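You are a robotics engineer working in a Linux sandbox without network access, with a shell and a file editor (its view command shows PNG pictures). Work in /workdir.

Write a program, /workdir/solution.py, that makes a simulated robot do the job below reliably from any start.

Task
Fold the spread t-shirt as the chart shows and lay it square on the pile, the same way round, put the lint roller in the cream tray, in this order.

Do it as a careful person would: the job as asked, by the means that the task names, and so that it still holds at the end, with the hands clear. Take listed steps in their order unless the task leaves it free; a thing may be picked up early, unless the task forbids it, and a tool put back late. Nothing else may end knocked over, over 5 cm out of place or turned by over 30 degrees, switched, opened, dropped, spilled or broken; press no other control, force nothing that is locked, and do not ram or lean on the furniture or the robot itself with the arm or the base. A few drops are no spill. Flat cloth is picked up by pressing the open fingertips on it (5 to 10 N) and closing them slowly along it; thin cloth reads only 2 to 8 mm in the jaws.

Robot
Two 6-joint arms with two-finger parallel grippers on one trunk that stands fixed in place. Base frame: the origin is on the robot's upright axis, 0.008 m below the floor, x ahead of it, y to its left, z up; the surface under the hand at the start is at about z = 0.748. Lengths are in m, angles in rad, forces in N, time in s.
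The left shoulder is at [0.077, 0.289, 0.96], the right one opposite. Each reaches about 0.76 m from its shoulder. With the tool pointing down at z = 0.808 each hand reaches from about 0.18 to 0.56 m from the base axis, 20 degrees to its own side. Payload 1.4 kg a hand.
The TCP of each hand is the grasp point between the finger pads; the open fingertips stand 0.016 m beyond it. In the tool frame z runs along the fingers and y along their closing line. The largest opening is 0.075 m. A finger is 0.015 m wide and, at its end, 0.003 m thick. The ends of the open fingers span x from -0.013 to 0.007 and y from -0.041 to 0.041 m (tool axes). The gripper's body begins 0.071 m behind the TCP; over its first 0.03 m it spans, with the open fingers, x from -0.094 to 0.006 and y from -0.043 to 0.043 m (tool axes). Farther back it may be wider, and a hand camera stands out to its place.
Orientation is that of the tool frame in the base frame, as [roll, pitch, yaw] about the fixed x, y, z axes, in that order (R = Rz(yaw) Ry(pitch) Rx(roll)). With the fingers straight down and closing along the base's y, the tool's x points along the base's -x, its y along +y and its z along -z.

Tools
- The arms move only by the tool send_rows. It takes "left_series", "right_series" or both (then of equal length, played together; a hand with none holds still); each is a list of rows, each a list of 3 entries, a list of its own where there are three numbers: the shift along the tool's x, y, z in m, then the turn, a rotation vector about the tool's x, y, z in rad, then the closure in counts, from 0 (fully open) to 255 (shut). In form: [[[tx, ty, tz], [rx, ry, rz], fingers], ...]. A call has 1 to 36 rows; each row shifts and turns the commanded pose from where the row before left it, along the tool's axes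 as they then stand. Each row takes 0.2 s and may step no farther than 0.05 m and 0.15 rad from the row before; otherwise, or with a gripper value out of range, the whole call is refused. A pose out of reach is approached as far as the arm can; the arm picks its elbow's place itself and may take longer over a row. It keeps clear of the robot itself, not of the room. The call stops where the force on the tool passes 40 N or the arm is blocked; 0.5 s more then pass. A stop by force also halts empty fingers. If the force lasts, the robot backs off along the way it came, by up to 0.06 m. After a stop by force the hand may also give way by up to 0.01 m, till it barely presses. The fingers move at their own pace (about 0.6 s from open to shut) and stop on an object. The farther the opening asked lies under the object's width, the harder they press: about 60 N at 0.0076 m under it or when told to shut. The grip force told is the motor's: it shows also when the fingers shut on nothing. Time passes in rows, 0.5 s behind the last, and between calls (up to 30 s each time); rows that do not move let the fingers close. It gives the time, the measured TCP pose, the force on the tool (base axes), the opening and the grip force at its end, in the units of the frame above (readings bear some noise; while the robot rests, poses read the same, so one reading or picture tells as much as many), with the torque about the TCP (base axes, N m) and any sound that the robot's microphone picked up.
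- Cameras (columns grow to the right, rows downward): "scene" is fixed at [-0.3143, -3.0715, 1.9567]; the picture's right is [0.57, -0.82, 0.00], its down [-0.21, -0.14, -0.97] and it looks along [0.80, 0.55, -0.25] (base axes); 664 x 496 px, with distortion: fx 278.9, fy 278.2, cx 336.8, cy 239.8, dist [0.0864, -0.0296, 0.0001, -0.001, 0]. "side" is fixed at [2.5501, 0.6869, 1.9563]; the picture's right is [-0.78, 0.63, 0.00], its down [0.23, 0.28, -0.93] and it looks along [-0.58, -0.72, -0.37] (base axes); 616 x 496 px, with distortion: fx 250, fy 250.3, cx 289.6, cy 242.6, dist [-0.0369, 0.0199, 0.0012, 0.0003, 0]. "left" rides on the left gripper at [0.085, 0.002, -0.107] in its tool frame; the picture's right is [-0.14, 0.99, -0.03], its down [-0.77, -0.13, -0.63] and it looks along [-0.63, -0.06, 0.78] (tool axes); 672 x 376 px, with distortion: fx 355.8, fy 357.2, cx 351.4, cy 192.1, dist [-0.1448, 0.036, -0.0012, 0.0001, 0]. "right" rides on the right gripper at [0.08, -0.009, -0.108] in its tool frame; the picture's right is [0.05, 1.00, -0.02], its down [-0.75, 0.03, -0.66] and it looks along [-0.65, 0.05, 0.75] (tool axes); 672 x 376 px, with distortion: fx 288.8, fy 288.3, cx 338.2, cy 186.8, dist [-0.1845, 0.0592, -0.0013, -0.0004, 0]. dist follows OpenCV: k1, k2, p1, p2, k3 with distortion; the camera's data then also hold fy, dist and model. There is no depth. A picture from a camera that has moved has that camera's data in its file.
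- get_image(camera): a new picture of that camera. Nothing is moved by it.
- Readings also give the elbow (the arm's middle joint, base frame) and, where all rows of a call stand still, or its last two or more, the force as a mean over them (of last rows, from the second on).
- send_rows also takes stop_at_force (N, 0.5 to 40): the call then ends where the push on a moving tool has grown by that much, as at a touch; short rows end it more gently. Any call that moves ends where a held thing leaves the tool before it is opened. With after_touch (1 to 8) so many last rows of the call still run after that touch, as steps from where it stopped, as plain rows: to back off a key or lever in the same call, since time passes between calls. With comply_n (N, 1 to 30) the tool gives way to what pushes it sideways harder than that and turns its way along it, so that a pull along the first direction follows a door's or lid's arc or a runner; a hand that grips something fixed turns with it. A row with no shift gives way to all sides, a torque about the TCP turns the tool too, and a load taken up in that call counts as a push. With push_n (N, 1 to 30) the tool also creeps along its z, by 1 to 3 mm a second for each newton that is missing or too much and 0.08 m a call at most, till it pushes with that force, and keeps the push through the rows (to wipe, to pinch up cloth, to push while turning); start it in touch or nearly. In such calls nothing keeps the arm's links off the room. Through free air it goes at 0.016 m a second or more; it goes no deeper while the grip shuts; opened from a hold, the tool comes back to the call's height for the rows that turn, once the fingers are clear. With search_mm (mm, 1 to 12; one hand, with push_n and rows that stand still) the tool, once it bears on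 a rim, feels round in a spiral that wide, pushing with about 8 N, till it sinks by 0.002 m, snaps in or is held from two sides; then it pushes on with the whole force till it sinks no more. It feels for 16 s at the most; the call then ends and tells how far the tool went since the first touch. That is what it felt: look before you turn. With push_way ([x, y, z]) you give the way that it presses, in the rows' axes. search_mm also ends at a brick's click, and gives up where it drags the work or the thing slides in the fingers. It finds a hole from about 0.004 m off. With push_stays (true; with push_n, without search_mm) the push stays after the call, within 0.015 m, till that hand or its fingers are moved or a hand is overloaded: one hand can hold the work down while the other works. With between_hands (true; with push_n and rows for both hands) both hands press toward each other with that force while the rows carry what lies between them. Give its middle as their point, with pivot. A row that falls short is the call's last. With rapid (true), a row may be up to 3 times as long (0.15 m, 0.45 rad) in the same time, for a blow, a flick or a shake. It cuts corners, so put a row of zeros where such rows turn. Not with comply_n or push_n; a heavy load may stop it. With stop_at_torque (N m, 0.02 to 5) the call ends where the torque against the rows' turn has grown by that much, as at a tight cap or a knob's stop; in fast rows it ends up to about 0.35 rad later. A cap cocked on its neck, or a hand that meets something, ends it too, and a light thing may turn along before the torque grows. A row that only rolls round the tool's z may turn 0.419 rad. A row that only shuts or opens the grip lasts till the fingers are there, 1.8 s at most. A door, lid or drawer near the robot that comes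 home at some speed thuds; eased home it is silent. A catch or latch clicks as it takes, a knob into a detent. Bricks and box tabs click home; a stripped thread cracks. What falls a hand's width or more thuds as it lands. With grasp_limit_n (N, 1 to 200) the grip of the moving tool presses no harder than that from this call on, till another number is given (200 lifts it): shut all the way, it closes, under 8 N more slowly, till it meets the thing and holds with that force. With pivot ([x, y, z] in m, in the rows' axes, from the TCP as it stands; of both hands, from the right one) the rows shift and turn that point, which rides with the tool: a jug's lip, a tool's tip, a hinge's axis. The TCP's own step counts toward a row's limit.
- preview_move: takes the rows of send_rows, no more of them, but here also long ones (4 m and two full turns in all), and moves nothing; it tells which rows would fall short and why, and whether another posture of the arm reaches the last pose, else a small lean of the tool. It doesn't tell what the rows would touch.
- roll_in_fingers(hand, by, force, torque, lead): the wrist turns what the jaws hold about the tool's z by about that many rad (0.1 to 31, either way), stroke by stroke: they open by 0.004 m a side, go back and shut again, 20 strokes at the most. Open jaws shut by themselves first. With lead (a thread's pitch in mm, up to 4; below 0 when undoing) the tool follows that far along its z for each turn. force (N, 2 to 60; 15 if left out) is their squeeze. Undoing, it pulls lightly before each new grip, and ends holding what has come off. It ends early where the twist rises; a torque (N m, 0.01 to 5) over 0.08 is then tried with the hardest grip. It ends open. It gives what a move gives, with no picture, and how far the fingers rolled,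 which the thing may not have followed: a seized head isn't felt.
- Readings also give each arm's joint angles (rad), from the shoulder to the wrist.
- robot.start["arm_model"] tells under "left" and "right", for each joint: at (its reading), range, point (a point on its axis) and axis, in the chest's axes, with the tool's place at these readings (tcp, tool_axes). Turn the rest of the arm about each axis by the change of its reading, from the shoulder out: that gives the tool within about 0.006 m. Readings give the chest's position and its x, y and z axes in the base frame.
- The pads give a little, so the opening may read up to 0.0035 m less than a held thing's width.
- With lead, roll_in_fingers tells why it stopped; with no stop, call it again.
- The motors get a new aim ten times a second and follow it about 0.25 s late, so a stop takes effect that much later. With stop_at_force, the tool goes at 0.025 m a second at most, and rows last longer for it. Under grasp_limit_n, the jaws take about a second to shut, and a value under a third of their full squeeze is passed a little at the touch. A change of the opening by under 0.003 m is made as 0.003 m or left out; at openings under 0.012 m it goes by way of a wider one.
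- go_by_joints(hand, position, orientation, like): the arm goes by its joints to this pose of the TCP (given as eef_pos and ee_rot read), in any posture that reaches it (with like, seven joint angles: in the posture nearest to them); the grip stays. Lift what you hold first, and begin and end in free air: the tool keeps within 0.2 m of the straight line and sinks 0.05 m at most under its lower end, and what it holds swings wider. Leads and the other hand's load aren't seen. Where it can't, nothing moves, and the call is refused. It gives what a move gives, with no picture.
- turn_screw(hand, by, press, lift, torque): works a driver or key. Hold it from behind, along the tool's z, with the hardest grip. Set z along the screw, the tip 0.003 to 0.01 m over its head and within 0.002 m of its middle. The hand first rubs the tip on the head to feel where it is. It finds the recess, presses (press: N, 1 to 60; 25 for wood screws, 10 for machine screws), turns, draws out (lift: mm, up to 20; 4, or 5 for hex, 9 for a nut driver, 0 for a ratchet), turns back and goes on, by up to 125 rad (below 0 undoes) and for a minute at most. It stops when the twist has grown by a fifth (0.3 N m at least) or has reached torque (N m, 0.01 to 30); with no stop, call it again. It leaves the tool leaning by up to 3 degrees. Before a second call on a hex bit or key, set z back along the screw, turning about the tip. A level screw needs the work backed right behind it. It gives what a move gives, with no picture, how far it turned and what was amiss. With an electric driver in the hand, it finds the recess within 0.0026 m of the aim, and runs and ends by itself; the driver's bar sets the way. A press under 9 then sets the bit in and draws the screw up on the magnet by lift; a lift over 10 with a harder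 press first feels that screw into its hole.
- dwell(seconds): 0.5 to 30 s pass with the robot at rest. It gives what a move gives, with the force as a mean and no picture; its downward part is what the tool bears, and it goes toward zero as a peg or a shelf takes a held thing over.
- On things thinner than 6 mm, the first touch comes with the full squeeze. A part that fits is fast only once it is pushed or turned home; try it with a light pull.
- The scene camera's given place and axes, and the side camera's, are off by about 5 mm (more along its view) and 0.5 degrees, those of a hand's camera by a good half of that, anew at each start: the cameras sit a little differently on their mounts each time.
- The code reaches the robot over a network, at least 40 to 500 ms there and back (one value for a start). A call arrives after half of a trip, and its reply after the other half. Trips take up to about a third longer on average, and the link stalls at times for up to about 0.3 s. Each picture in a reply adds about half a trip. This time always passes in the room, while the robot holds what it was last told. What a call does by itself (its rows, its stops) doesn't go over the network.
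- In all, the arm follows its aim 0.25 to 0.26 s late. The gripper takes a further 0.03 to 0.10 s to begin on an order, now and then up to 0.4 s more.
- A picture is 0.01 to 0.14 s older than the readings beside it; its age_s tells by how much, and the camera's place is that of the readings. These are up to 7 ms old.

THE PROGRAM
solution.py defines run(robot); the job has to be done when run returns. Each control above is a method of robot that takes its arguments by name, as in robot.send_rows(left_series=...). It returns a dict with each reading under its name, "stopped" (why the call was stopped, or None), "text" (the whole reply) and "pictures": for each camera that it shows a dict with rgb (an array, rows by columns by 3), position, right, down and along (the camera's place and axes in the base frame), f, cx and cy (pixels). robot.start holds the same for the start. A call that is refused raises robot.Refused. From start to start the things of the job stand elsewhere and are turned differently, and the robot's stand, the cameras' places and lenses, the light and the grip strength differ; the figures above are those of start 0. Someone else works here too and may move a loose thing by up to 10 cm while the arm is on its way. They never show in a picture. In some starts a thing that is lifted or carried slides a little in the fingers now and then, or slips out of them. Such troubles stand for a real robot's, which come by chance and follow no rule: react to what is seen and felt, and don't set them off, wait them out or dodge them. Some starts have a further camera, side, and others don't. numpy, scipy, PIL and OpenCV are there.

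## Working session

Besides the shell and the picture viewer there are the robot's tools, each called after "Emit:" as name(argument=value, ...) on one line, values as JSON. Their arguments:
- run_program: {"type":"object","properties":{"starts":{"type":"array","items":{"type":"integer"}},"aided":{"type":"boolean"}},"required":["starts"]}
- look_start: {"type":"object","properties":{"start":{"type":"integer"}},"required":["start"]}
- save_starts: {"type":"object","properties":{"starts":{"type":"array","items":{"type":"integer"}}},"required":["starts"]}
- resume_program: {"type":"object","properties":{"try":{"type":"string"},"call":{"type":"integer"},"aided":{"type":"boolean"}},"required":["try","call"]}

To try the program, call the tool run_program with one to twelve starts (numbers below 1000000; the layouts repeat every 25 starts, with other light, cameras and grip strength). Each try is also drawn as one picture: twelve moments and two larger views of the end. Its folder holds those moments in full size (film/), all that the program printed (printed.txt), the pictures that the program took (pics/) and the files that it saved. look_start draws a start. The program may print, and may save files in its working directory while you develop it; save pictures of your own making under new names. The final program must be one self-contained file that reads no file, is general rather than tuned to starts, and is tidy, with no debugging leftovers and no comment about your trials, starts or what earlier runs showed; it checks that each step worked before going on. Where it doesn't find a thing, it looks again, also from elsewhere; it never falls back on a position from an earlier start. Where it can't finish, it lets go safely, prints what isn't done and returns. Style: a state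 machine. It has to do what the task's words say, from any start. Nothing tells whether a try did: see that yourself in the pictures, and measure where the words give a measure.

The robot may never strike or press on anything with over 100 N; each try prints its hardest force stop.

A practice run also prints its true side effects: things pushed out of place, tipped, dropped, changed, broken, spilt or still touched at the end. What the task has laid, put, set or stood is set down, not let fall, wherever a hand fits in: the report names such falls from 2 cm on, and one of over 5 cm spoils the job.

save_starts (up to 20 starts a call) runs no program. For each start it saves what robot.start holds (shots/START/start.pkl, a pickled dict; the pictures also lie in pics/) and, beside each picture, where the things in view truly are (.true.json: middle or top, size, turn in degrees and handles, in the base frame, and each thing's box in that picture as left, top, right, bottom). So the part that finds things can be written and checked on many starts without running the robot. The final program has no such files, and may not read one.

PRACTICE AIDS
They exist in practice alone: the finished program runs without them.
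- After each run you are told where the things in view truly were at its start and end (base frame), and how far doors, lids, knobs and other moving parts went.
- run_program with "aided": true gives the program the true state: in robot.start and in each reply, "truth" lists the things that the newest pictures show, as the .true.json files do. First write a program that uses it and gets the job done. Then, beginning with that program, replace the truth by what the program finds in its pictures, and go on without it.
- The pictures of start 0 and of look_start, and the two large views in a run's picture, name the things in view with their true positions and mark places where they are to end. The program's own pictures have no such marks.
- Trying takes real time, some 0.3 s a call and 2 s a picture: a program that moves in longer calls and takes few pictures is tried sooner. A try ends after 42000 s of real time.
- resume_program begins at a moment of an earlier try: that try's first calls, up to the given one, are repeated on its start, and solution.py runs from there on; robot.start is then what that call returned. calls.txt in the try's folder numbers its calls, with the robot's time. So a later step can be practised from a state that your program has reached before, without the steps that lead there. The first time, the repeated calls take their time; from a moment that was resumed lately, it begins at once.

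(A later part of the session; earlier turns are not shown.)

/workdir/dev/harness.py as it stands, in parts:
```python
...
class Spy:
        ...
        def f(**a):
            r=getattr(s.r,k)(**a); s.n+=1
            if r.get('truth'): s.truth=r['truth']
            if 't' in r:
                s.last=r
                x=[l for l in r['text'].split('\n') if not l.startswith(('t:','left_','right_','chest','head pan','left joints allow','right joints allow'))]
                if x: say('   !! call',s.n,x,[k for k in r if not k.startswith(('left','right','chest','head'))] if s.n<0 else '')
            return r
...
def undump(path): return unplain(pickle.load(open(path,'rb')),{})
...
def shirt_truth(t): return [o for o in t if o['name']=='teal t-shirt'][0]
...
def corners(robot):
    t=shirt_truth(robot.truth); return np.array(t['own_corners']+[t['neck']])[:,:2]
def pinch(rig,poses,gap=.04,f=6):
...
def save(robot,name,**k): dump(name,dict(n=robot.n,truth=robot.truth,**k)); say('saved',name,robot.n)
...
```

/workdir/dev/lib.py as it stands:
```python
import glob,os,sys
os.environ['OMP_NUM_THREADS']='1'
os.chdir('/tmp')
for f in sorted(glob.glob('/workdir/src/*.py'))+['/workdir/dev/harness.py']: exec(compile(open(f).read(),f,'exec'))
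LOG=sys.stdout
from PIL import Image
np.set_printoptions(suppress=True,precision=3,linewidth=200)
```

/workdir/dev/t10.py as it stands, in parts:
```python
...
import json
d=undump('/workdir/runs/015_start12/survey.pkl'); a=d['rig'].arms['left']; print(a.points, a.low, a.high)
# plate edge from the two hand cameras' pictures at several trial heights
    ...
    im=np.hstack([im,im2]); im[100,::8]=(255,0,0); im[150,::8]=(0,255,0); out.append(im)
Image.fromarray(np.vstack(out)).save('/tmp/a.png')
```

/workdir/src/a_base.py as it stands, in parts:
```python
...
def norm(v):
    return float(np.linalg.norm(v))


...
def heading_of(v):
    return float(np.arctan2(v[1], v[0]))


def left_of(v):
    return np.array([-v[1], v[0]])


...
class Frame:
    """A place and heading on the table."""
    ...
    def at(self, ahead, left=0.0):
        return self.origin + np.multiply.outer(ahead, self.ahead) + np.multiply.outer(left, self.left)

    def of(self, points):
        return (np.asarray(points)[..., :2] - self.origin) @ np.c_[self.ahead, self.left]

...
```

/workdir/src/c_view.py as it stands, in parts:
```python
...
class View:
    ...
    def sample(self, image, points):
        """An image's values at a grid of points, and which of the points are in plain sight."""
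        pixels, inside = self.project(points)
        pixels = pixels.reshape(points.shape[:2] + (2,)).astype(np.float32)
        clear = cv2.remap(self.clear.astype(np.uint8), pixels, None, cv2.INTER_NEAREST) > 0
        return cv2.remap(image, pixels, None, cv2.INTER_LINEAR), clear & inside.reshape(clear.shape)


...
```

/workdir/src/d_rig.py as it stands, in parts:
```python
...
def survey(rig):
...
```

```bash
cd /workdir && mkdir -p old && cp -r src old/src1 && cp dev/harness.py old/ && git init -q . 2>/dev/null; mv src/d_rig.py src/e_rig.py; rm src/e_grip.py
cat > src/d_top.py <<'E'
# ---------------------------------------------------------------- finding cloth

def teal(view):
    """The pixels that show the shirts' cloth."""
    red, green, blue = cv2.split(cv2.GaussianBlur(view.rgb.astype(np.float32), (0, 0), 0.8))
    return (green - red > 0.1 * (green + red) + 3) & (blue - red > 0.03 * (blue + red))


def cloth(view):
    """The pixels of the shirts with their prints."""
    plain = teal(view) & view.clear
    return ndimage.binary_fill_holes(cv2.morphologyEx(plain.astype(np.uint8), cv2.MORPH_CLOSE, disc(4)))


def disc(radius):
    return cv2.getStructuringElement(cv2.MORPH_ELLIPSE, (2 * radius + 1, 2 * radius + 1))


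# Half a t-shirt from hem corner to neck: distance from the hem and from the middle.
HEM_CORNER, ARMPIT, CUFF_END, SLEEVE_TIP, SHOULDER, NECK = PATTERN = np.array(
    [(0.0, 0.1665), (0.252, 0.1665), (0.248, 0.204), (0.337, 0.257), (0.405, 0.138), (0.44, 0.057)])


def shirt_outline(scale=1.0):
    """A flat t-shirt, counter-clockwise, in the frame of its hem's middle."""
    half = np.r_[PATTERN, [(0.432, 0.03)]]
    return scale * np.r_[half * (1, -1), half[::-1]]


def half_folded_outline(at_hem, at_collar):
    """The shirt with its left side folded in at these distances from its middle."""
    ahead, left = shirt_outline().T
    return np.c_[ahead, np.minimum(left, at_hem + (at_collar - at_hem) * ahead / NECK[0])]


def strip_outline(at_hem, at_collar, length):
    """The shirt with both sides folded in to these widths."""
    half = np.array([(0.0, at_hem / 2), (length - 0.018, at_collar / 2), (length, 0.055), (length - 0.008, 0.03)])
    return np.r_[half * (1, -1), half[::-1]]


def packet_outline(length, width):
    """A folded shirt, about its middle."""
    half = np.array([(-length / 2, width / 2 - 0.02), (0.02 - length / 2, width / 2),
                     (length / 2 - 0.02, width / 2), (length / 2, width / 2 - 0.035)])
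    return np.r_[half * (1, -1), half[::-1]]


class TopView:
    """Where several pictures show something on one level, as seen from above."""
    CORNER, STEP, SIZE = np.array([0.05, -0.75]), 0.002, (450, 750)

    def __init__(self, views, z, paint=cloth, share=0.5):
        self.grid = self.CORNER + self.STEP * np.indices(self.SIZE).transpose(1, 2, 0)
        points = np.dstack([self.grid, np.full(self.SIZE, z)])
        votes, weights = np.zeros(self.SIZE), np.zeros(self.SIZE)
        for view in views:
            values, visible = view.sample(paint(view).astype(np.float32), points)
            weight = visible * ((view.p[2] - z) / np.linalg.norm(points - view.p, axis=2)) ** 5
            votes += weight * values
            weights += weight
        self.seen = weights > 0.004
        self.value = np.clip(0.5 + (votes / np.maximum(weights, 1e-9) - share) / (2 * min(share, 1 - share)), 0, 1)
        self.mask = self.seen & (self.value > 0.5)

    def read(self, image, points):
        cells = np.moveaxis((np.asarray(points) - self.CORNER) / self.STEP, -1, 0)
        return ndimage.map_coordinates(image.astype(np.float32), cells, order=1)

    def edges(self, points, normals, reach):
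        """How far along each outward normal the nearest edge lies; nan where there is none."""
        steps = np.arange(-reach, reach + 1e-9, 0.001)
        rays = points[:, None] + steps[:, None] * normals[:, None]
        inside, seen = self.read(self.value, rays) > 0.5, self.read(self.seen, rays) > 0.999
        crossing = inside[:, :-1] & ~inside[:, 1:] & seen[:, :-1] & seen[:, 1:]
        nearest = np.where(crossing, np.abs(steps[:-1]), np.inf).argmin(1)
        return np.where(crossing.any(1), steps[nearest] + 0.0005, np.nan)

    def edge_near(self, point, normal, reach=0.025):
        """A point moved along a normal onto the edge that is seen there."""
        points = point + np.linspace(-0.012, 0.012, 7)[:, None] * left_of(normal)
        offsets = self.edges(points, np.tile(normal, (7, 1)), reach)
        return point + normal * (np.nanmedian(offsets) if np.isfinite(offsets).sum() > 2 else 0.0)

    def search(self, outline, headings, near, within):
        """The frame in which an outline covers most of what is seen, with nothing around it."""
        picture = np.where(self.seen, 2.0 * self.mask - 1, 0)[::3, ::3].astype(np.float32)
        grid, cell = self.grid[::3, ::3], 3 * self.STEP
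        allowed = np.linalg.norm(grid - near, axis=2) < within
        half = int(np.linalg.norm(outline, axis=1).max() / cell) + 6
        found = []
        for heading in headings:
            inside = np.zeros((2 * half + 1, 2 * half + 1), np.uint8)
            corners = np.rint(Frame((0, 0), heading).at(*outline.T) / cell).astype(np.int32) + half
            cv2.fillPoly(inside, [corners[:, ::-1].copy()], 1)
            score = cv2.filter2D(picture, -1, 2.0 * inside - cv2.dilate(inside, disc(4)), borderType=cv2.BORDER_CONSTANT)
            best = np.unravel_index(np.where(allowed, score, -np.inf).argmax(), score.shape)
            found.append((score[best], Frame(grid[best], heading)))
        return max(found, key=lambda f: f[0])[1]

    def fit(self, shape, sizes, frame, part=lambda ahead, left: True):
        """Draw a shape onto the edges near it. Gives its frame and sizes, and the share of it that fits."""
        corners = shape(*sizes)
        lengths = np.linalg.norm(np.roll(corners, -1, 0) - corners, axis=1)
        spots = np.interp(np.arange(0.003, lengths.sum(), 0.006), np.r_[0, lengths.cumsum()], np.arange(len(corners) + 1))
        side, along = spots.astype(int), spots[:, None] % 1

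        def rim(values):
            corners = Frame(values[:2], values[2]).at(*shape(*values[3:]).T)
            run = (np.roll(corners, -1, 0) - corners)[side]
            return corners[side] + along * run, run[:, ::-1] * (1, -1) / np.linalg.norm(run, axis=1, keepdims=True)

        values = first = np.r_[frame.origin, frame.heading, sizes]
        wanted = part(*frame.of(rim(values)[0]).T) & np.ones(len(side), bool)
        for reach in (0.035, 0.025, 0.018, 0.012):
            points, normals = rim(values)
            offsets = self.edges(points, normals, reach)
            met = np.isfinite(offsets) & wanted
            goals = points + offsets[:, None] * normals
            values = least_squares(lambda v: np.r_[((rim(v)[0] - goals) * normals).sum(1)[met], 0.05 * (v - first)],
                                   values, loss="soft_l1", f_scale=0.003).x
        visible = wanted & (self.read(self.seen, points) > 0.999)
        return Frame(values[:2], values[2]), values[3:], met.sum() / max(visible.sum(), 0.6 * wanted.sum())

    def find(self, shape, sizes, near, within, headings):
        return self.fit(shape, sizes, self.search(shape(*sizes), headings, near, within))


E
cat >> dev/harness.py <<'E'
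def mosaic(views,z):
    g=TopView.CORNER+TopView.STEP*np.indices(TopView.SIZE).transpose(1,2,0); P=np.dstack([g,np.full(TopView.SIZE,z)]); S=0;Wt=1e-12
    for v in views:
        im,ok=v.sample(v.rgb,P); w=(ok*((v.p[2]-z)/np.linalg.norm(P-v.p,axis=2))**12)[...,None]; S=S+w*im; Wt=Wt+w
    return (S/Wt).astype(np.uint8)
def drawn(views,z,top=None,polys=(),marks=(),box=(.1,.85,-.62,.65),k=1):
    im=mosaic(views,z); im=cv2.resize(im,None,fx=k,fy=k,interpolation=cv2.INTER_CUBIC)
    px=lambda p:np.rint((((np.array(p)[...,:2]-TopView.CORNER)/TopView.STEP+.5)*k-.5))[...,::-1].astype(np.int32).copy()
    if top is not None:
        m=((cv2.resize(top.value*top.seen,None,fx=k,fy=k))>.5).astype(np.uint8); im[(m-cv2.erode(m,disc(1)))>0]=(0,0,255)
    for p in polys: cv2.polylines(im,[px(p)],True,(255,0,0),1)
    for p in marks: cv2.drawMarker(im,tuple(px(p).tolist()),(255,255,0),0,6)
    a,b=px([box[0],box[2]]),px([box[1],box[3]]); return im[max(a[1],0):b[1],max(a[0],0):b[0]][::-1,::-1]
E
cd dev; cat > t11.py <<'E'
from lib import *
out=[]
for run in sorted(glob.glob('/workdir/runs/015*')):
    d=undump(run+'/survey.pkl'); t=shirt_truth(d['truth']); C=np.array(t['own_corners']+[t['neck']])[:,:2]; A=Frame(C[:2].mean(0),heading_of(C[4]-C[:2].mean(0)))
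    t0=time.time(); z=d['table']+.002; T=TopView(d['views'],z); t1=time.time()
    F,s,q=T.find(shirt_outline,[1.],(.3,.18),.3,np.radians(np.arange(-50,51,5))); print(run[-7:],A.of(F.origin)*1e3,np.degrees(F.heading-A.heading).round(1),s,round(q,2),round(t1-t0,1),round(time.time()-t1,1))
    out.append(drawn(d['views'],z,T,[F.at(*shirt_outline(*s).T)],C,box=(.13,.8,-.2,.65)))
Image.fromarray(np.vstack([np.hstack(out[:3]),np.hstack(out[3:])])).save('/tmp/a.png')
E
python3 t11.py
```

```text
start10 [-7.026 -2.439] 0.3 [0.997] 1.0 0.5 0.1
start12 [-8.418  3.201] -0.1 [1.] 1.0 0.4 0.1
start15 [-0.296  2.552] -0.5 [1.002] 1.0 0.4 0.1
_start5 [-2.372 -0.888] -0.2 [1.003] 1.0 0.4 0.1
_start7 [-8.732 -4.495] -0.0 [1.001] 1.0 0.4 0.1
_start9 [-6.344 -3.993] -0.1 [1.007] 1.0 0.4 0.1
```

View /tmp/a.png

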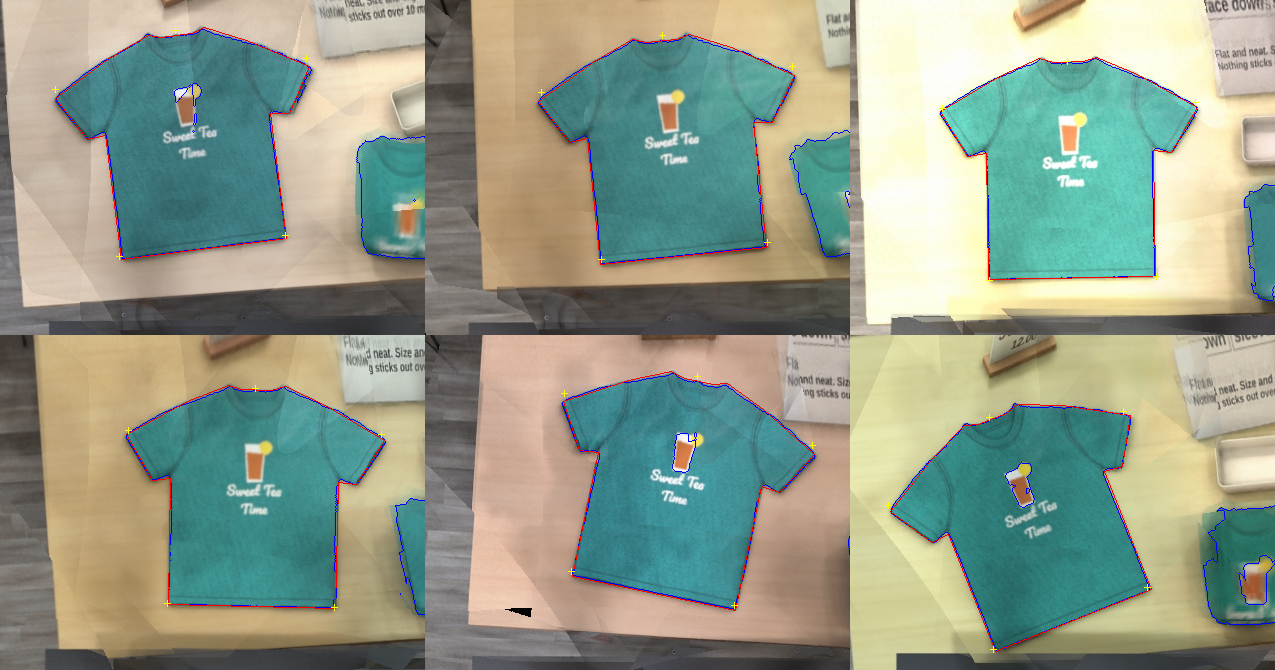

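```bash
cd /workdir && ls . src dev runs && cat src/a_base.py src/b_arm.py
```

```text
.:
__pycache__
dev
old
pics
runs
shots
solution.py
src
start0
summ.py

dev:
all.sh
ba.py
ba2.py
build.sh
cam.py
e1.py
e10.py
e11.py
e2.py
e3.py
e4.py
e4b.py
e5.py
e6.py
e7.py
e8.py
e9.py
fake.py
harness.py
kin.py
lib.py
mont.py
sfm.py
show.sh
t1.py
t10.py
t11.py
t2.py
t3.py
t4.py
t5.py
t6.py
t7.py
t8.py
t9.py

runs:
003_start1
004_start1
004_start5
004_start9
005_start1
005_start5
006_start1
007_start1
008_start1
009_start1
010_start1
011_start1
012_start1
013_start1
013_start10
013_start12
013_start5
013_start7
013_start9
014_start12
014_start5
014_start7
014_start9
015_start10
015_start12
015_start15
015_start5
015_start7
015_start9
016_start5
017_start12
017_start15
017_start5
017_start7

src:
a_base.py
b_arm.py
c_view.py
d_top.py
e_rig.py
import cv2
import numpy as np
from scipy import ndimage
from scipy.linalg import block_diag
from scipy.optimize import least_squares
from scipy.spatial import cKDTree
from scipy.spatial.transform import Rotation

HANDS = ("left", "right")
SIDE = {"left": 1.0, "right": -1.0}
OTHER = {"left": "right", "right": "left"}
UP = np.array([0.0, 0.0, 1.0])
TOOL_DOWN = np.diag([-1.0, 1.0, -1.0])
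TIP = 0.016         # the fingertips' distance beyond the TCP
WIDEST = 0.075      # the largest opening


class Trouble(Exception):
    """A step that cannot be completed."""


# ---------------------------------------------------------------- geometry

def unit(v):
    v = np.asarray(v, float)
    return v / max(np.linalg.norm(v), 1e-12)


def norm(v):
    return float(np.linalg.norm(v))


def rot(v):
    """The rotation matrix of a rotation vector."""
    x, y, z = v
    angle = (x * x + y * y + z * z) ** 0.5
    if angle < 1e-12:
        return np.eye(3)
    k = np.array([[0, -z, y], [z, 0, -x], [-y, x, 0]]) / angle
    return np.eye(3) + np.sin(angle) * k + (1 - np.cos(angle)) * k @ k


def rotvec(R):
    return Rotation.from_matrix(R).as_rotvec()


def blend(R0, R1, share):
    return R0 @ rot(share * rotvec(R0.T @ R1))


def skew(v):
    """Cross-product matrices of one or many vectors."""
    return np.cross(np.eye(3), np.asarray(v)[..., None, :])


def way(angle):
    """The level unit vector (x, y) at a heading."""
    return np.array([np.cos(angle), np.sin(angle)])


def heading_of(v):
    return float(np.arctan2(v[1], v[0]))


def left_of(v):
    return np.array([-v[1], v[0]])


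def wrap(angle):
    return (angle + np.pi) % (2 * np.pi) - np.pi


def at_height(xy, z):
    return np.array([xy[0], xy[1], z], float)


def ease(share):
    share = np.clip(share, 0.0, 1.0)
    return share * share * (3 - 2 * share)


def tool_axes(heading, lean=(0.0, 0.0)):
    """Fingers down and camera facing a heading, then the fingers swung toward `lean` by its length."""
    return rot([lean[1], -lean[0], 0.0]) @ rot([0.0, 0.0, heading]) @ TOOL_DOWN


class Frame:
    """A place and heading on the table."""

    def __init__(self, origin, heading):
        self.origin, self.heading = np.array(origin[:2], float), float(heading)
        self.ahead = way(heading)
        self.left = left_of(self.ahead)

    def at(self, ahead, left=0.0):
        return self.origin + np.multiply.outer(ahead, self.ahead) + np.multiply.outer(left, self.left)

    def of(self, points):
        return (np.asarray(points)[..., :2] - self.origin) @ np.c_[self.ahead, self.left]

    def toward(self, goal, share):
        return Frame(self.origin + share * (goal.origin - self.origin),
                     self.heading + share * (goal.heading - self.heading))


# ---------------------------------------------------------------- arms

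class Arm:
    """One arm's chain, and how its true pose differs from what the motors read.

    `errors` holds six joint offsets, the turn and shift of the arm's foot, and the turn and
    shift of the hand camera on its bracket. They are found from the arm's own pictures.
    """
    JOINTS = [0, 1, 3, 4, 5, 6]
    SPREAD = np.r_[0.005, 0.01, 0.012, 0.07, 0.03, 0.02, [0.003] * 3, [0.004] * 3, [0.003] * 6]
    SAG = np.array([0.0, 0.9, 0.8, 5.1, 3.6, 0.0]) * 1e-3      # rad per N m of the arm's weight
    PLAY = np.array([0.0, 0.0, 0.0, 2.6, 2.6, 2.0]) * 1e-3     # rad, taken up by that weight
    STIFFNESS = np.array([80.0, 80.0, 80.0, 10.0, 10.0, 10.0])  # N m per rad

    def __init__(self, start, hand):
        model = start["arm_model"][hand]
        chest, origin = np.array(start["chest axes"]).T, np.array(start["chest position"])
        self.hand = hand
        self.home = np.array(model["at"])[self.JOINTS]
        self.low, self.high = np.array(model["range"])[self.JOINTS].T
        self.points = np.array(model["point"])[self.JOINTS] @ chest.T + origin
        self.axes = np.array([unit(a) for a in np.array(model["axis"])[self.JOINTS] @ chest.T])
        self.home_tcp = chest @ np.array(model["tcp"]) + origin
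        self.home_axes = Rotation.from_matrix(chest @ np.array(model["tool_axes"]).T).as_matrix()
        self.foot = self.points[0, :2]
        self.set_errors(np.zeros(len(self.SPREAD)))
        self.read(start)
        self.aim = self.reading
        self.aim_joints = self.joints
        self.gap = WIDEST

    def read(self, reply):
        hand = self.hand
        self.reading = (np.array(reply[hand + "_eef_pos"]),
                        Rotation.from_euler("xyz", reply[hand + "_ee_rot"]).as_matrix())
        self.joints = np.array(reply[hand + "_joint angles"])[self.JOINTS]
        self.opening = reply[hand + "_opening"]
        self.force = np.array(reply[hand + "_contact_force"])

    def set_errors(self, errors):
        self.errors = errors
        self.home_drift = self.chain(self.home + errors[:6])[0] - self.home_tcp

    def chain(self, q):
        """The TCP, the tool's axes, and each joint's point and axis."""
        R, t = np.eye(3), np.zeros(3)
        points, axes = [], []
        for point, axis, angle in zip(self.points, self.axes, q - self.home):
            points.append(R @ point + t)
            axes.append(R @ axis)
            turn = rot(axis * angle)
            t = t + R @ (point - turn @ point)
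            R = R @ turn
        return R @ self.home_tcp + t, R @ self.home_axes, np.array(points), np.array(axes)

    def true_chain(self, q):
        """Like chain, for where the arm truly is when its motors read q."""
        p, R, points, axes = self.chain(q)
        centres = np.array([points[0], points[1:3].mean(0), points[2:4].mean(0), points[4], points[5],
                            p + R @ [-0.035, 0.0, -0.09]])
        weights = 9.8 * np.array([0.0, 1.2, 1.0, 0.45, 0.4, 0.6])[:, None]
        levers = np.cumsum((weights * centres)[::-1], 0)[::-1] - np.cumsum(weights[::-1], 0)[::-1] * points
        load = axes[:, 1] * levers[:, 0] - axes[:, 0] * levers[:, 1]
        p, R, points, axes = self.chain(q + self.errors[:6] + self.SAG * load + self.PLAY * np.tanh(load / 0.1))
        turn = rot(self.errors[6:9])
        shift = self.home_tcp - turn @ self.home_tcp + self.errors[9:12] - self.home_drift
        return turn @ p + shift, turn @ R, points @ turn.T + shift, axes @ turn.T

    def tip_pose(self, q):
        """The true point between the fingertips, and the tool's true axes."""
        p, R = self.true_chain(q)[:2]
        return p + TIP * R[:, 2], R

    def solve(self, tip, R, q=None, margin=0.02):
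        """Motor angles for a true fingertip pose, and by how much (m) they miss it."""
        q = np.array(self.aim_joints if q is None else q, float)
        for _ in range(50):
            p, axes_now, points, axes = self.true_chain(q)
            p = p + TIP * axes_now[:, 2]
            miss = np.r_[tip - p, 0.1 * rotvec(R @ axes_now.T)]
            if norm(miss) < 1e-4:
                break
            J = np.vstack([np.cross(axes, p - points).T, 0.1 * axes.T])
            step = np.linalg.solve(J.T @ J + 5e-5 * np.eye(6), J.T @ miss)
            held = ((q <= self.low + margin) & (step < 0)) | ((q >= self.high - margin) & (step > 0))
            if held.any():
                J[:, held] = 0
                step = np.linalg.solve(J.T @ J + 5e-5 * np.eye(6), J.T @ miss)
            step *= min(1.0, 0.35 / max(np.abs(step).max(), 1e-9))
            q, before = np.clip(q + step, self.low + margin, self.high - margin), q
            if np.abs(q - before).max() < 1e-4:
                break
        return q, norm(miss)

    def pressing(self, q, force):
        """The motor aims at which the soft arm, held at q, bears down with that force."""
        p, R, points, axes = self.true_chain(q)
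        return q - force * np.cross(axes, p + TIP * R[:, 2] - points)[:, 2] / self.STIFFNESS

    def limbs(self, q, as_read=False):
        """The arm, hand and camera as capsules: (end, end, radius)."""
        p, R, points, _ = self.chain(q) if as_read else self.true_chain(q)
        hand = [((-0.044, 0, -0.19), (-0.044, 0, -0.1), 0.04), ((-0.044, -0.02, -0.085), (-0.044, 0.02, -0.085), 0.048),
                ((-0.02, 0, -0.05), (0, 0, 0), 0.025), ((0, 0, -0.1), (0.095, 0, -0.12), 0.03)]
        return ([(points[1], points[2], 0.05), (points[2], points[3], 0.06), (points[3], points[4], 0.05)]
                + [(p + R @ a, p + R @ b, r) for a, b, r in hand])

    def room(self, q):
        """The gap to the trunk, both truly and as the robot's own guard reckons it."""
        return min(trunk_clearance(self.limbs(q)), trunk_clearance(self.limbs(q, as_read=True)[:-1]))

    def camera_pose(self, q, mount):
        p, R = self.true_chain(q)[:2]
        return p + R @ (mount[0] + self.errors[15:18]), R @ mount[1] @ rot(self.errors[12:15])



def beads(capsules):
    """Capsules as rows of balls: centres and radii."""
    return (np.concatenate([np.linspace(a, b, 7) for a, b, _ in capsules]),
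            np.repeat([r for _, _, r in capsules], 7))


def clearance(limbs, others):
    """The least gap between two sets of capsules."""
    (p, r), (q, s) = beads(limbs), beads(others)
    return float((np.linalg.norm(p[:, None] - q, axis=2) - r[:, None] - s).min())


def trunk_clearance(limbs):
    """The least gap between an arm beyond its elbow and the plate, mast and arm mounts of the trunk."""
    p, r = beads(limbs[1:])
    plate = np.linalg.norm(p - np.clip(p, (-0.2, -0.41, 0.865), (0.158, 0.41, 0.897)), axis=1) - r
    posts = [(at_height(xy, 0.9), at_height(xy, top), 0.045)
             for xy, top in (((-0.04, 0), 1.3), ((0.06, 0.3), 0.96), ((0.06, -0.3), 0.96))]
    return min(float(plate.min()), clearance(limbs[1:], posts))
```

```bash
cd /workdir && cat src/c_view.py src/d_top.py
```

```text
# ---------------------------------------------------------------- pictures

class View:
    """A hand camera's picture with the camera's true pose (columns of R: right, down, along)."""

    def __init__(self, picture, arm, other):
        self.rgb = np.ascontiguousarray(picture["rgb"], dtype=np.uint8)
        self.K = np.array([[picture["f"], 0, picture["cx"]],
                           [0, picture.get("fy", picture["f"]), picture["cy"]], [0, 0, 1.0]])
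        self.dist = np.array(picture.get("dist", np.zeros(5)), float)
        self.arm, self.joints, self.opening = arm, arm.joints, arm.opening
        self.other, self.other_joints = other, other.joints
        p, R = arm.chain(arm.joints)[:2]
        axes = Rotation.from_matrix(np.array([picture[k] for k in ("right", "down", "along")]).T)
        self.mount = (R.T @ (np.array(picture["position"]) - p), R.T @ axes.as_matrix())
        self.place()

    def place(self):
        """Set the pose from the arm's errors, and mark the pixels that the robot doesn't hide."""
        self.p, self.R = self.arm.camera_pose(self.joints, self.mount)
        p, R = self.arm.true_chain(self.joints)[:2]
        hidden = np.zeros(self.rgb.shape[:2], np.uint8)
        half = self.opening / 2
        finger = [(-0.007, 0.003, 0.004, 0.018), (-0.024, 0.004, 0.012, -0.01), (-0.07, 0.006, 0.034, -0.062),
                  (-0.07, 0.006, 0.034, -0.085)]
        solids = [[(x, side * y, z) for x0, x1, thick, z in finger for x in (x0, x1) for y in (half, half + thick)]
                  for side in (-1, 1)]
        solids.append([(x, y, z) for x in (-0.094, 0.008) for y in np.linspace(-0.058, 0.058, 5)
                       for z in (-0.068, -0.11)])
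        for solid in solids:
            pixels = self.project(p + np.array(solid) @ R.T)[0]
            cv2.fillConvexPoly(hidden, cv2.convexHull(pixels.astype(np.int32)), 1)
        hidden = cv2.dilate(hidden, cv2.getStructuringElement(cv2.MORPH_ELLIPSE, (25, 25)))
        for a, b, radius in self.other.limbs(self.other_joints):
            centres = np.linspace(a, b, 10)
            depths = (centres - self.p) @ self.R[:, 2]
            for centre, pixel, depth in zip(centres, self.project(centres)[0], depths):
                if depth > 0.45 * norm(centre - self.p):
                    size = 1.15 * self.K[0, 0] * (radius + 0.01) / depth
                    cv2.circle(hidden, (int(pixel[0]), int(pixel[1])), int(size), 1, -1)
        self.clear = hidden == 0

    def normal(self, pixels):
        """Pixels as undistorted coordinates at unit depth."""
        pixels = np.asarray(pixels, float).reshape(-1, 1, 2)
        rounds = (cv2.TERM_CRITERIA_COUNT, 30, 0)
        return cv2.undistortPointsIter(pixels, self.K, self.dist, None, None, rounds).reshape(-1, 2)

    def on_level(self, pixels, z):
        """Where the pixels' rays meet the level plane at z."""
        n = self.normal(pixels)
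        rays = np.c_[n, np.ones(len(n))] @ self.R.T
        return self.p + rays * ((z - self.p[2]) / np.minimum(rays[:, 2], -1e-3))[:, None]

    def project(self, points):
        """The pixels of points, and which of them lie in the picture."""
        c = (np.asarray(points, float).reshape(-1, 3) - self.p) @ self.R
        depth = np.maximum(c[:, 2], 1e-3)
        x, y = np.clip(c[:, 0] / depth, -3, 3), np.clip(c[:, 1] / depth, -3, 3)
        k1, k2, p1, p2, k3 = self.dist
        r = np.minimum(x * x + y * y, 3.0)
        gain = 1 + r * (k1 + r * (k2 + r * k3))
        u = self.K[0, 0] * (x * gain + 2 * p1 * x * y + p2 * (r + 2 * x * x)) + self.K[0, 2]
        v = self.K[1, 1] * (y * gain + p1 * (r + 2 * y * y) + 2 * p2 * x * y) + self.K[1, 2]
        rows, columns = self.rgb.shape[:2]
        inside = (c[:, 2] > 0.02) & (r < 3.0) & (u >= 1) & (v >= 1) & (u <= columns - 2) & (v <= rows - 2)
        return np.c_[u, v], inside

    def sample(self, image, points):
        """An image's values at a grid of points, and which of the points are in plain sight."""
        pixels, inside = self.project(points)
        pixels = pixels.reshape(points.shape[:2] + (2,)).astype(np.float32)
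        clear = cv2.remap(self.clear.astype(np.uint8), pixels, None, cv2.INTER_NEAREST) > 0
        return cv2.remap(image, pixels, None, cv2.INTER_LINEAR), clear & inside.reshape(clear.shape)


def feature_tracks(views):
    """Features seen in several pictures, as arrays: picture, feature, undistorted place."""
    sift = cv2.SIFT_create(1500, contrastThreshold=0.015, enable_precise_upscale=True)
    places, looks = [], []
    for view in views:
        keys, look = sift.detectAndCompute(cv2.cvtColor(view.rgb, cv2.COLOR_RGB2GRAY), view.clear.astype(np.uint8))
        enough = len(keys) > 20
        places.append(view.normal([k.pt for k in keys]) if enough else None)
        looks.append(np.sqrt(look / look.sum(1, keepdims=True)) if enough else None)
    parent = {}

    def root(item):
        while parent.setdefault(item, item) != item:
            item = parent[item]
        return item

    usable = [i for i, look in enumerate(looks) if look is not None]
    for i, j in [(i, j) for i in usable for j in usable if j < i]:
        alike = looks[i] @ looks[j].T
        best, top = alike.argmax(1), np.partition(alike, -2, axis=1)[:, -2:]
        mine = np.nonzero((1 - top[:, 1] < 0.62 * (1 - top[:, 0]))
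                          & (alike.argmax(0)[best] == np.arange(len(best))))[0]
        if len(mine) < 12:
            continue
        fits = cv2.findEssentialMat(places[i][mine], places[j][best[mine]], np.eye(3), cv2.RANSAC, 0.999, 0.003)[1]
        if fits is not None and fits.sum() >= 12:
            for k in mine[fits[:, 0] > 0]:
                parent[root((i, k))] = root((j, best[k]))
    groups = {}
    for item in list(parent):
        groups.setdefault(root(item), []).append(item)
    tracks = [g for g in groups.values() if len({i for i, _ in g}) == len(g)]
    if len(tracks) < 100:
        raise Trouble("the pictures show too little to tell where the hands truly are")
    return (np.array([i for g in tracks for i, _ in g]), np.array([n for n, g in enumerate(tracks) for _ in g]),
            np.array([places[i][k] for g in tracks for i, k in g]))


def calibrate(arms, views):
    """Fit both arms' errors to their pictures (a bundle adjustment); return the well-seen points."""
    shot, feature, seen = feature_tracks(views)
    count, per_arm, gain = feature.max() + 1, len(Arm.SPREAD), 660.0
    slack = np.array([0.001, 0.001, 0.002, 0.0009, 0.0009, 0.0007])
    unknown = np.zeros(2 * per_arm + 6 * len(views))

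    def poses(values):
        for hand, errors in zip(HANDS, values[:2 * per_arm].reshape(2, -1)):
            arms[hand].set_errors(errors * Arm.SPREAD)
        own = values[2 * per_arm:].reshape(-1, 6) * slack
        p, R = map(np.array, zip(*[v.arm.camera_pose(v.joints, v.mount) for v in views]))
        return p + own[:, 3:], Rotation.from_rotvec(own[:, :3]).as_matrix() @ R

    def pose_slopes(values):
        p0, R0 = poses(values)
        columns = []
        for step in 0.01 * np.eye(len(values))[:2 * per_arm]:
            p, R = poses(values + step)
            columns.append(np.c_[rotvec(R @ R0.transpose(0, 2, 1)), p - p0].ravel() / 0.01)
        return np.c_[np.array(columns).T, np.diag(np.tile(slack, len(views)))]

    def summed(index, size, terms):
        total = np.zeros((size,) + terms.shape[1:])
        np.add.at(total, index, terms)
        return total

    # A feature is a direction from its first camera and an inverse distance along it.
    p, R = poses(unknown)
    first = np.unique(feature, return_index=True)[1]
    origin = p[shot[first]]
    ray = np.einsum("nij,nj->ni", R[shot[first]], np.c_[seen[first], np.ones(count)])
    ray /= np.linalg.norm(ray, axis=1, keepdims=True)
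    nearness = np.clip(-ray[:, 2] / 0.33, 0.5, 5)
    for turn in range(30):
        if turn % 6 == 0:
            slopes = pose_slopes(unknown)
        p, R = poses(unknown)
        baseline = origin[feature] - p[shot]
        toward = ray[feature] + nearness[feature, None] * baseline
        c = np.einsum("nji,nj->ni", R[shot], toward)
        depth = np.maximum(c[:, 2:], 0.05)
        miss = (c[:, :2] / depth - seen) * gain
        size, allowed = np.linalg.norm(miss, axis=1), max(1.5, 60 * 0.7 ** turn)
        weight = 1.5 / allowed / np.sqrt(1 + (size / allowed) ** 2)
        by_c = np.concatenate([np.eye(2) / depth[:, :, None], -(c[:, :2] / depth ** 2)[:, :, None]], 2)
        by_toward = by_c @ R[shot].transpose(0, 2, 1) * (gain * weight)[:, None, None]
        miss = (miss * weight[:, None])[:, :, None]
        across = np.cross(ray, [0.1, 0.3, 0.9])
        across /= np.linalg.norm(across, axis=1, keepdims=True)
        upward = np.cross(ray, across)
        by_point = by_toward @ np.stack([across[feature], upward[feature], baseline], 2)
        by_pose = np.concatenate([by_toward @ skew(toward), -by_toward * nearness[feature, None, None]], 2)
        point_t, pose_t = by_point.transpose(0, 2, 1), by_pose.transpose(0, 2, 1)
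        inverse = np.linalg.inv(summed(feature, count, point_t @ by_point) + 0.2 / allowed ** 2 * np.eye(3))
        point_pull = summed(feature, count, point_t @ miss).ravel()
        link = np.zeros((len(views), 6, count, 3))
        link[shot, :, feature, :] = pose_t @ by_point
        eased = np.einsum("anj,njk->ank", link.reshape(-1, count, 3), inverse).reshape(-1, 3 * count)
        link = link.reshape(-1, 3 * count)
        stiff = block_diag(*summed(shot, len(views), pose_t @ by_pose)) - eased @ link.T
        pull = summed(shot, len(views), pose_t @ miss).ravel() - eased @ point_pull
        step = -np.linalg.solve(slopes.T @ stiff @ slopes + np.eye(len(unknown)), slopes.T @ pull + unknown)
        unknown = unknown + step
        move = -np.einsum("nij,nj->ni", inverse, (point_pull + link.T @ (slopes @ step)).reshape(-1, 3))
        ray = ray + across * move[:, :1] + upward * move[:, 1:2]
        ray /= np.linalg.norm(ray, axis=1, keepdims=True)
        nearness = np.clip(nearness + move[:, 2], 0.0, 10.0)
    if np.mean(size < 3) < 0.6:
        raise Trouble("the hand cameras' pictures don't agree with each other")
    for view, position, axes in zip(views, *poses(unknown)):
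        view.place()
        view.p, view.R = position, axes
    distance = 1 / np.maximum(nearness, 0.01)
    good = (summed(feature, count, 1.0 * (size > 3)) == 0) & (np.sqrt(inverse[:, 2, 2]) * distance ** 2 < 0.004)
    return (origin + ray * distance[:, None])[good]


def level(arms, views, points, flat):
    """Tip the arms' common frame until the `flat` points lie level; return all points and that level."""
    centre = np.median(flat, 0)
    d = flat - centre
    slope_x, slope_y, rise = least_squares(lambda k: np.r_[d[:, :2] @ k[:2] + k[2] - d[:, 2], 0.1 * k[:2]],
                                           np.zeros(3), loss="cauchy", f_scale=0.0015).x
    turn = rot([-slope_y, slope_x, 0.0])
    for arm in arms.values():
        errors, anchor = arm.errors.copy(), arm.home_tcp - arm.home_drift - centre
        errors[6:9], errors[9:12] = rotvec(turn @ rot(errors[6:9])), turn @ (anchor + errors[9:12]) - anchor
        arm.set_errors(errors)
    for view in views:
        view.p, view.R = turn @ (view.p - centre) + centre, turn @ view.R
    return (points - centre) @ turn.T + centre, centre[2] + rise


# ---------------------------------------------------------------- finding cloth

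def teal(view):
    """The pixels that show the shirts' cloth."""
    red, green, blue = cv2.split(cv2.GaussianBlur(view.rgb.astype(np.float32), (0, 0), 0.8))
    return (green - red > 0.1 * (green + red) + 3) & (blue - red > 0.03 * (blue + red))


def cloth(view):
    """The pixels of the shirts with their prints."""
    plain = teal(view) & view.clear
    return ndimage.binary_fill_holes(cv2.morphologyEx(plain.astype(np.uint8), cv2.MORPH_CLOSE, disc(4)))


def disc(radius):
    return cv2.getStructuringElement(cv2.MORPH_ELLIPSE, (2 * radius + 1, 2 * radius + 1))


# Half a t-shirt from hem corner to neck: distance from the hem and from the middle.
HEM_CORNER, ARMPIT, CUFF_END, SLEEVE_TIP, SHOULDER, NECK = PATTERN = np.array(
    [(0.0, 0.1665), (0.252, 0.1665), (0.248, 0.204), (0.337, 0.257), (0.405, 0.138), (0.44, 0.057)])


def shirt_outline(scale=1.0):
    """A flat t-shirt, counter-clockwise, in the frame of its hem's middle."""
    half = np.r_[PATTERN, [(0.432, 0.03)]]
    return scale * np.r_[half * (1, -1), half[::-1]]


def half_folded_outline(at_hem, at_collar):
    """The shirt with its left side folded in at these distances from its middle."""
    ahead, left = shirt_outline().T
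    return np.c_[ahead, np.minimum(left, at_hem + (at_collar - at_hem) * ahead / NECK[0])]


def strip_outline(at_hem, at_collar, length):
    """The shirt with both sides folded in to these widths."""
    half = np.array([(0.0, at_hem / 2), (length - 0.018, at_collar / 2), (length, 0.055), (length - 0.008, 0.03)])
    return np.r_[half * (1, -1), half[::-1]]


def packet_outline(length, width):
    """A folded shirt, about its middle."""
    half = np.array([(-length / 2, width / 2 - 0.02), (0.02 - length / 2, width / 2),
                     (length / 2 - 0.02, width / 2), (length / 2, width / 2 - 0.035)])
    return np.r_[half * (1, -1), half[::-1]]


class TopView:
    """Where several pictures show something on one level, as seen from above."""
    CORNER, STEP, SIZE = np.array([0.05, -0.75]), 0.002, (450, 750)

    def __init__(self, views, z, paint=cloth, share=0.5):
        self.grid = self.CORNER + self.STEP * np.indices(self.SIZE).transpose(1, 2, 0)
        points = np.dstack([self.grid, np.full(self.SIZE, z)])
        votes, weights = np.zeros(self.SIZE), np.zeros(self.SIZE)
        for view in views:
            values, visible = view.sample(paint(view).astype(np.float32), points)
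            weight = visible * ((view.p[2] - z) / np.linalg.norm(points - view.p, axis=2)) ** 5
            votes += weight * values
            weights += weight
        self.seen = weights > 0.004
        self.value = np.clip(0.5 + (votes / np.maximum(weights, 1e-9) - share) / (2 * min(share, 1 - share)), 0, 1)
        self.mask = self.seen & (self.value > 0.5)

    def read(self, image, points):
        cells = np.moveaxis((np.asarray(points) - self.CORNER) / self.STEP, -1, 0)
        return ndimage.map_coordinates(image.astype(np.float32), cells, order=1)

    def edges(self, points, normals, reach):
        """How far along each outward normal the nearest edge lies; nan where there is none."""
        steps = np.arange(-reach, reach + 1e-9, 0.001)
        rays = points[:, None] + steps[:, None] * normals[:, None]
        inside, seen = self.read(self.value, rays) > 0.5, self.read(self.seen, rays) > 0.999
        crossing = inside[:, :-1] & ~inside[:, 1:] & seen[:, :-1] & seen[:, 1:]
        nearest = np.where(crossing, np.abs(steps[:-1]), np.inf).argmin(1)
        return np.where(crossing.any(1), steps[nearest] + 0.0005, np.nan)

    def edge_near(self, point, normal, reach=0.025):
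        """A point moved along a normal onto the edge that is seen there."""
        points = point + np.linspace(-0.012, 0.012, 7)[:, None] * left_of(normal)
        offsets = self.edges(points, np.tile(normal, (7, 1)), reach)
        return point + normal * (np.nanmedian(offsets) if np.isfinite(offsets).sum() > 2 else 0.0)

    def search(self, outline, headings, near, within):
        """The frame in which an outline covers most of what is seen, with nothing around it."""
        picture = np.where(self.seen, 2.0 * self.mask - 1, 0)[::3, ::3].astype(np.float32)
        grid, cell = self.grid[::3, ::3], 3 * self.STEP
        allowed = np.linalg.norm(grid - near, axis=2) < within
        half = int(np.linalg.norm(outline, axis=1).max() / cell) + 6
        found = []
        for heading in headings:
            inside = np.zeros((2 * half + 1, 2 * half + 1), np.uint8)
            corners = np.rint(Frame((0, 0), heading).at(*outline.T) / cell).astype(np.int32) + half
            cv2.fillPoly(inside, [corners[:, ::-1].copy()], 1)
            score = cv2.filter2D(picture, -1, 2.0 * inside - cv2.dilate(inside, disc(4)), borderType=cv2.BORDER_CONSTANT)
            best = np.unravel_index(np.where(allowed, score, -np.inf).argmax(), score.shape)
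            found.append((score[best], Frame(grid[best], heading)))
        return max(found, key=lambda f: f[0])[1]

    def fit(self, shape, sizes, frame, part=lambda ahead, left: True):
        """Draw a shape onto the edges near it. Gives its frame and sizes, and the share of it that fits."""
        corners = shape(*sizes)
        lengths = np.linalg.norm(np.roll(corners, -1, 0) - corners, axis=1)
        spots = np.interp(np.arange(0.003, lengths.sum(), 0.006), np.r_[0, lengths.cumsum()], np.arange(len(corners) + 1))
        side, along = spots.astype(int), spots[:, None] % 1

        def rim(values):
            corners = Frame(values[:2], values[2]).at(*shape(*values[3:]).T)
            run = (np.roll(corners, -1, 0) - corners)[side]
            return corners[side] + along * run, run[:, ::-1] * (1, -1) / np.linalg.norm(run, axis=1, keepdims=True)

        values = first = np.r_[frame.origin, frame.heading, sizes]
        wanted = part(*frame.of(rim(values)[0]).T) & np.ones(len(side), bool)
        for reach in (0.035, 0.025, 0.018, 0.012):
            points, normals = rim(values)
            offsets = self.edges(points, normals, reach)
            met = np.isfinite(offsets) & wanted
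            goals = points + offsets[:, None] * normals
            values = least_squares(lambda v: np.r_[((rim(v)[0] - goals) * normals).sum(1)[met], 0.05 * (v - first)],
                                   values, loss="soft_l1", f_scale=0.003).x
        visible = wanted & (self.read(self.seen, points) > 0.999)
        return Frame(values[:2], values[2]), values[3:], met.sum() / max(visible.sum(), 0.6 * wanted.sum())

    def find(self, shape, sizes, near, within, headings):
        return self.fit(shape, sizes, self.search(shape(*sizes), headings, near, within))
```

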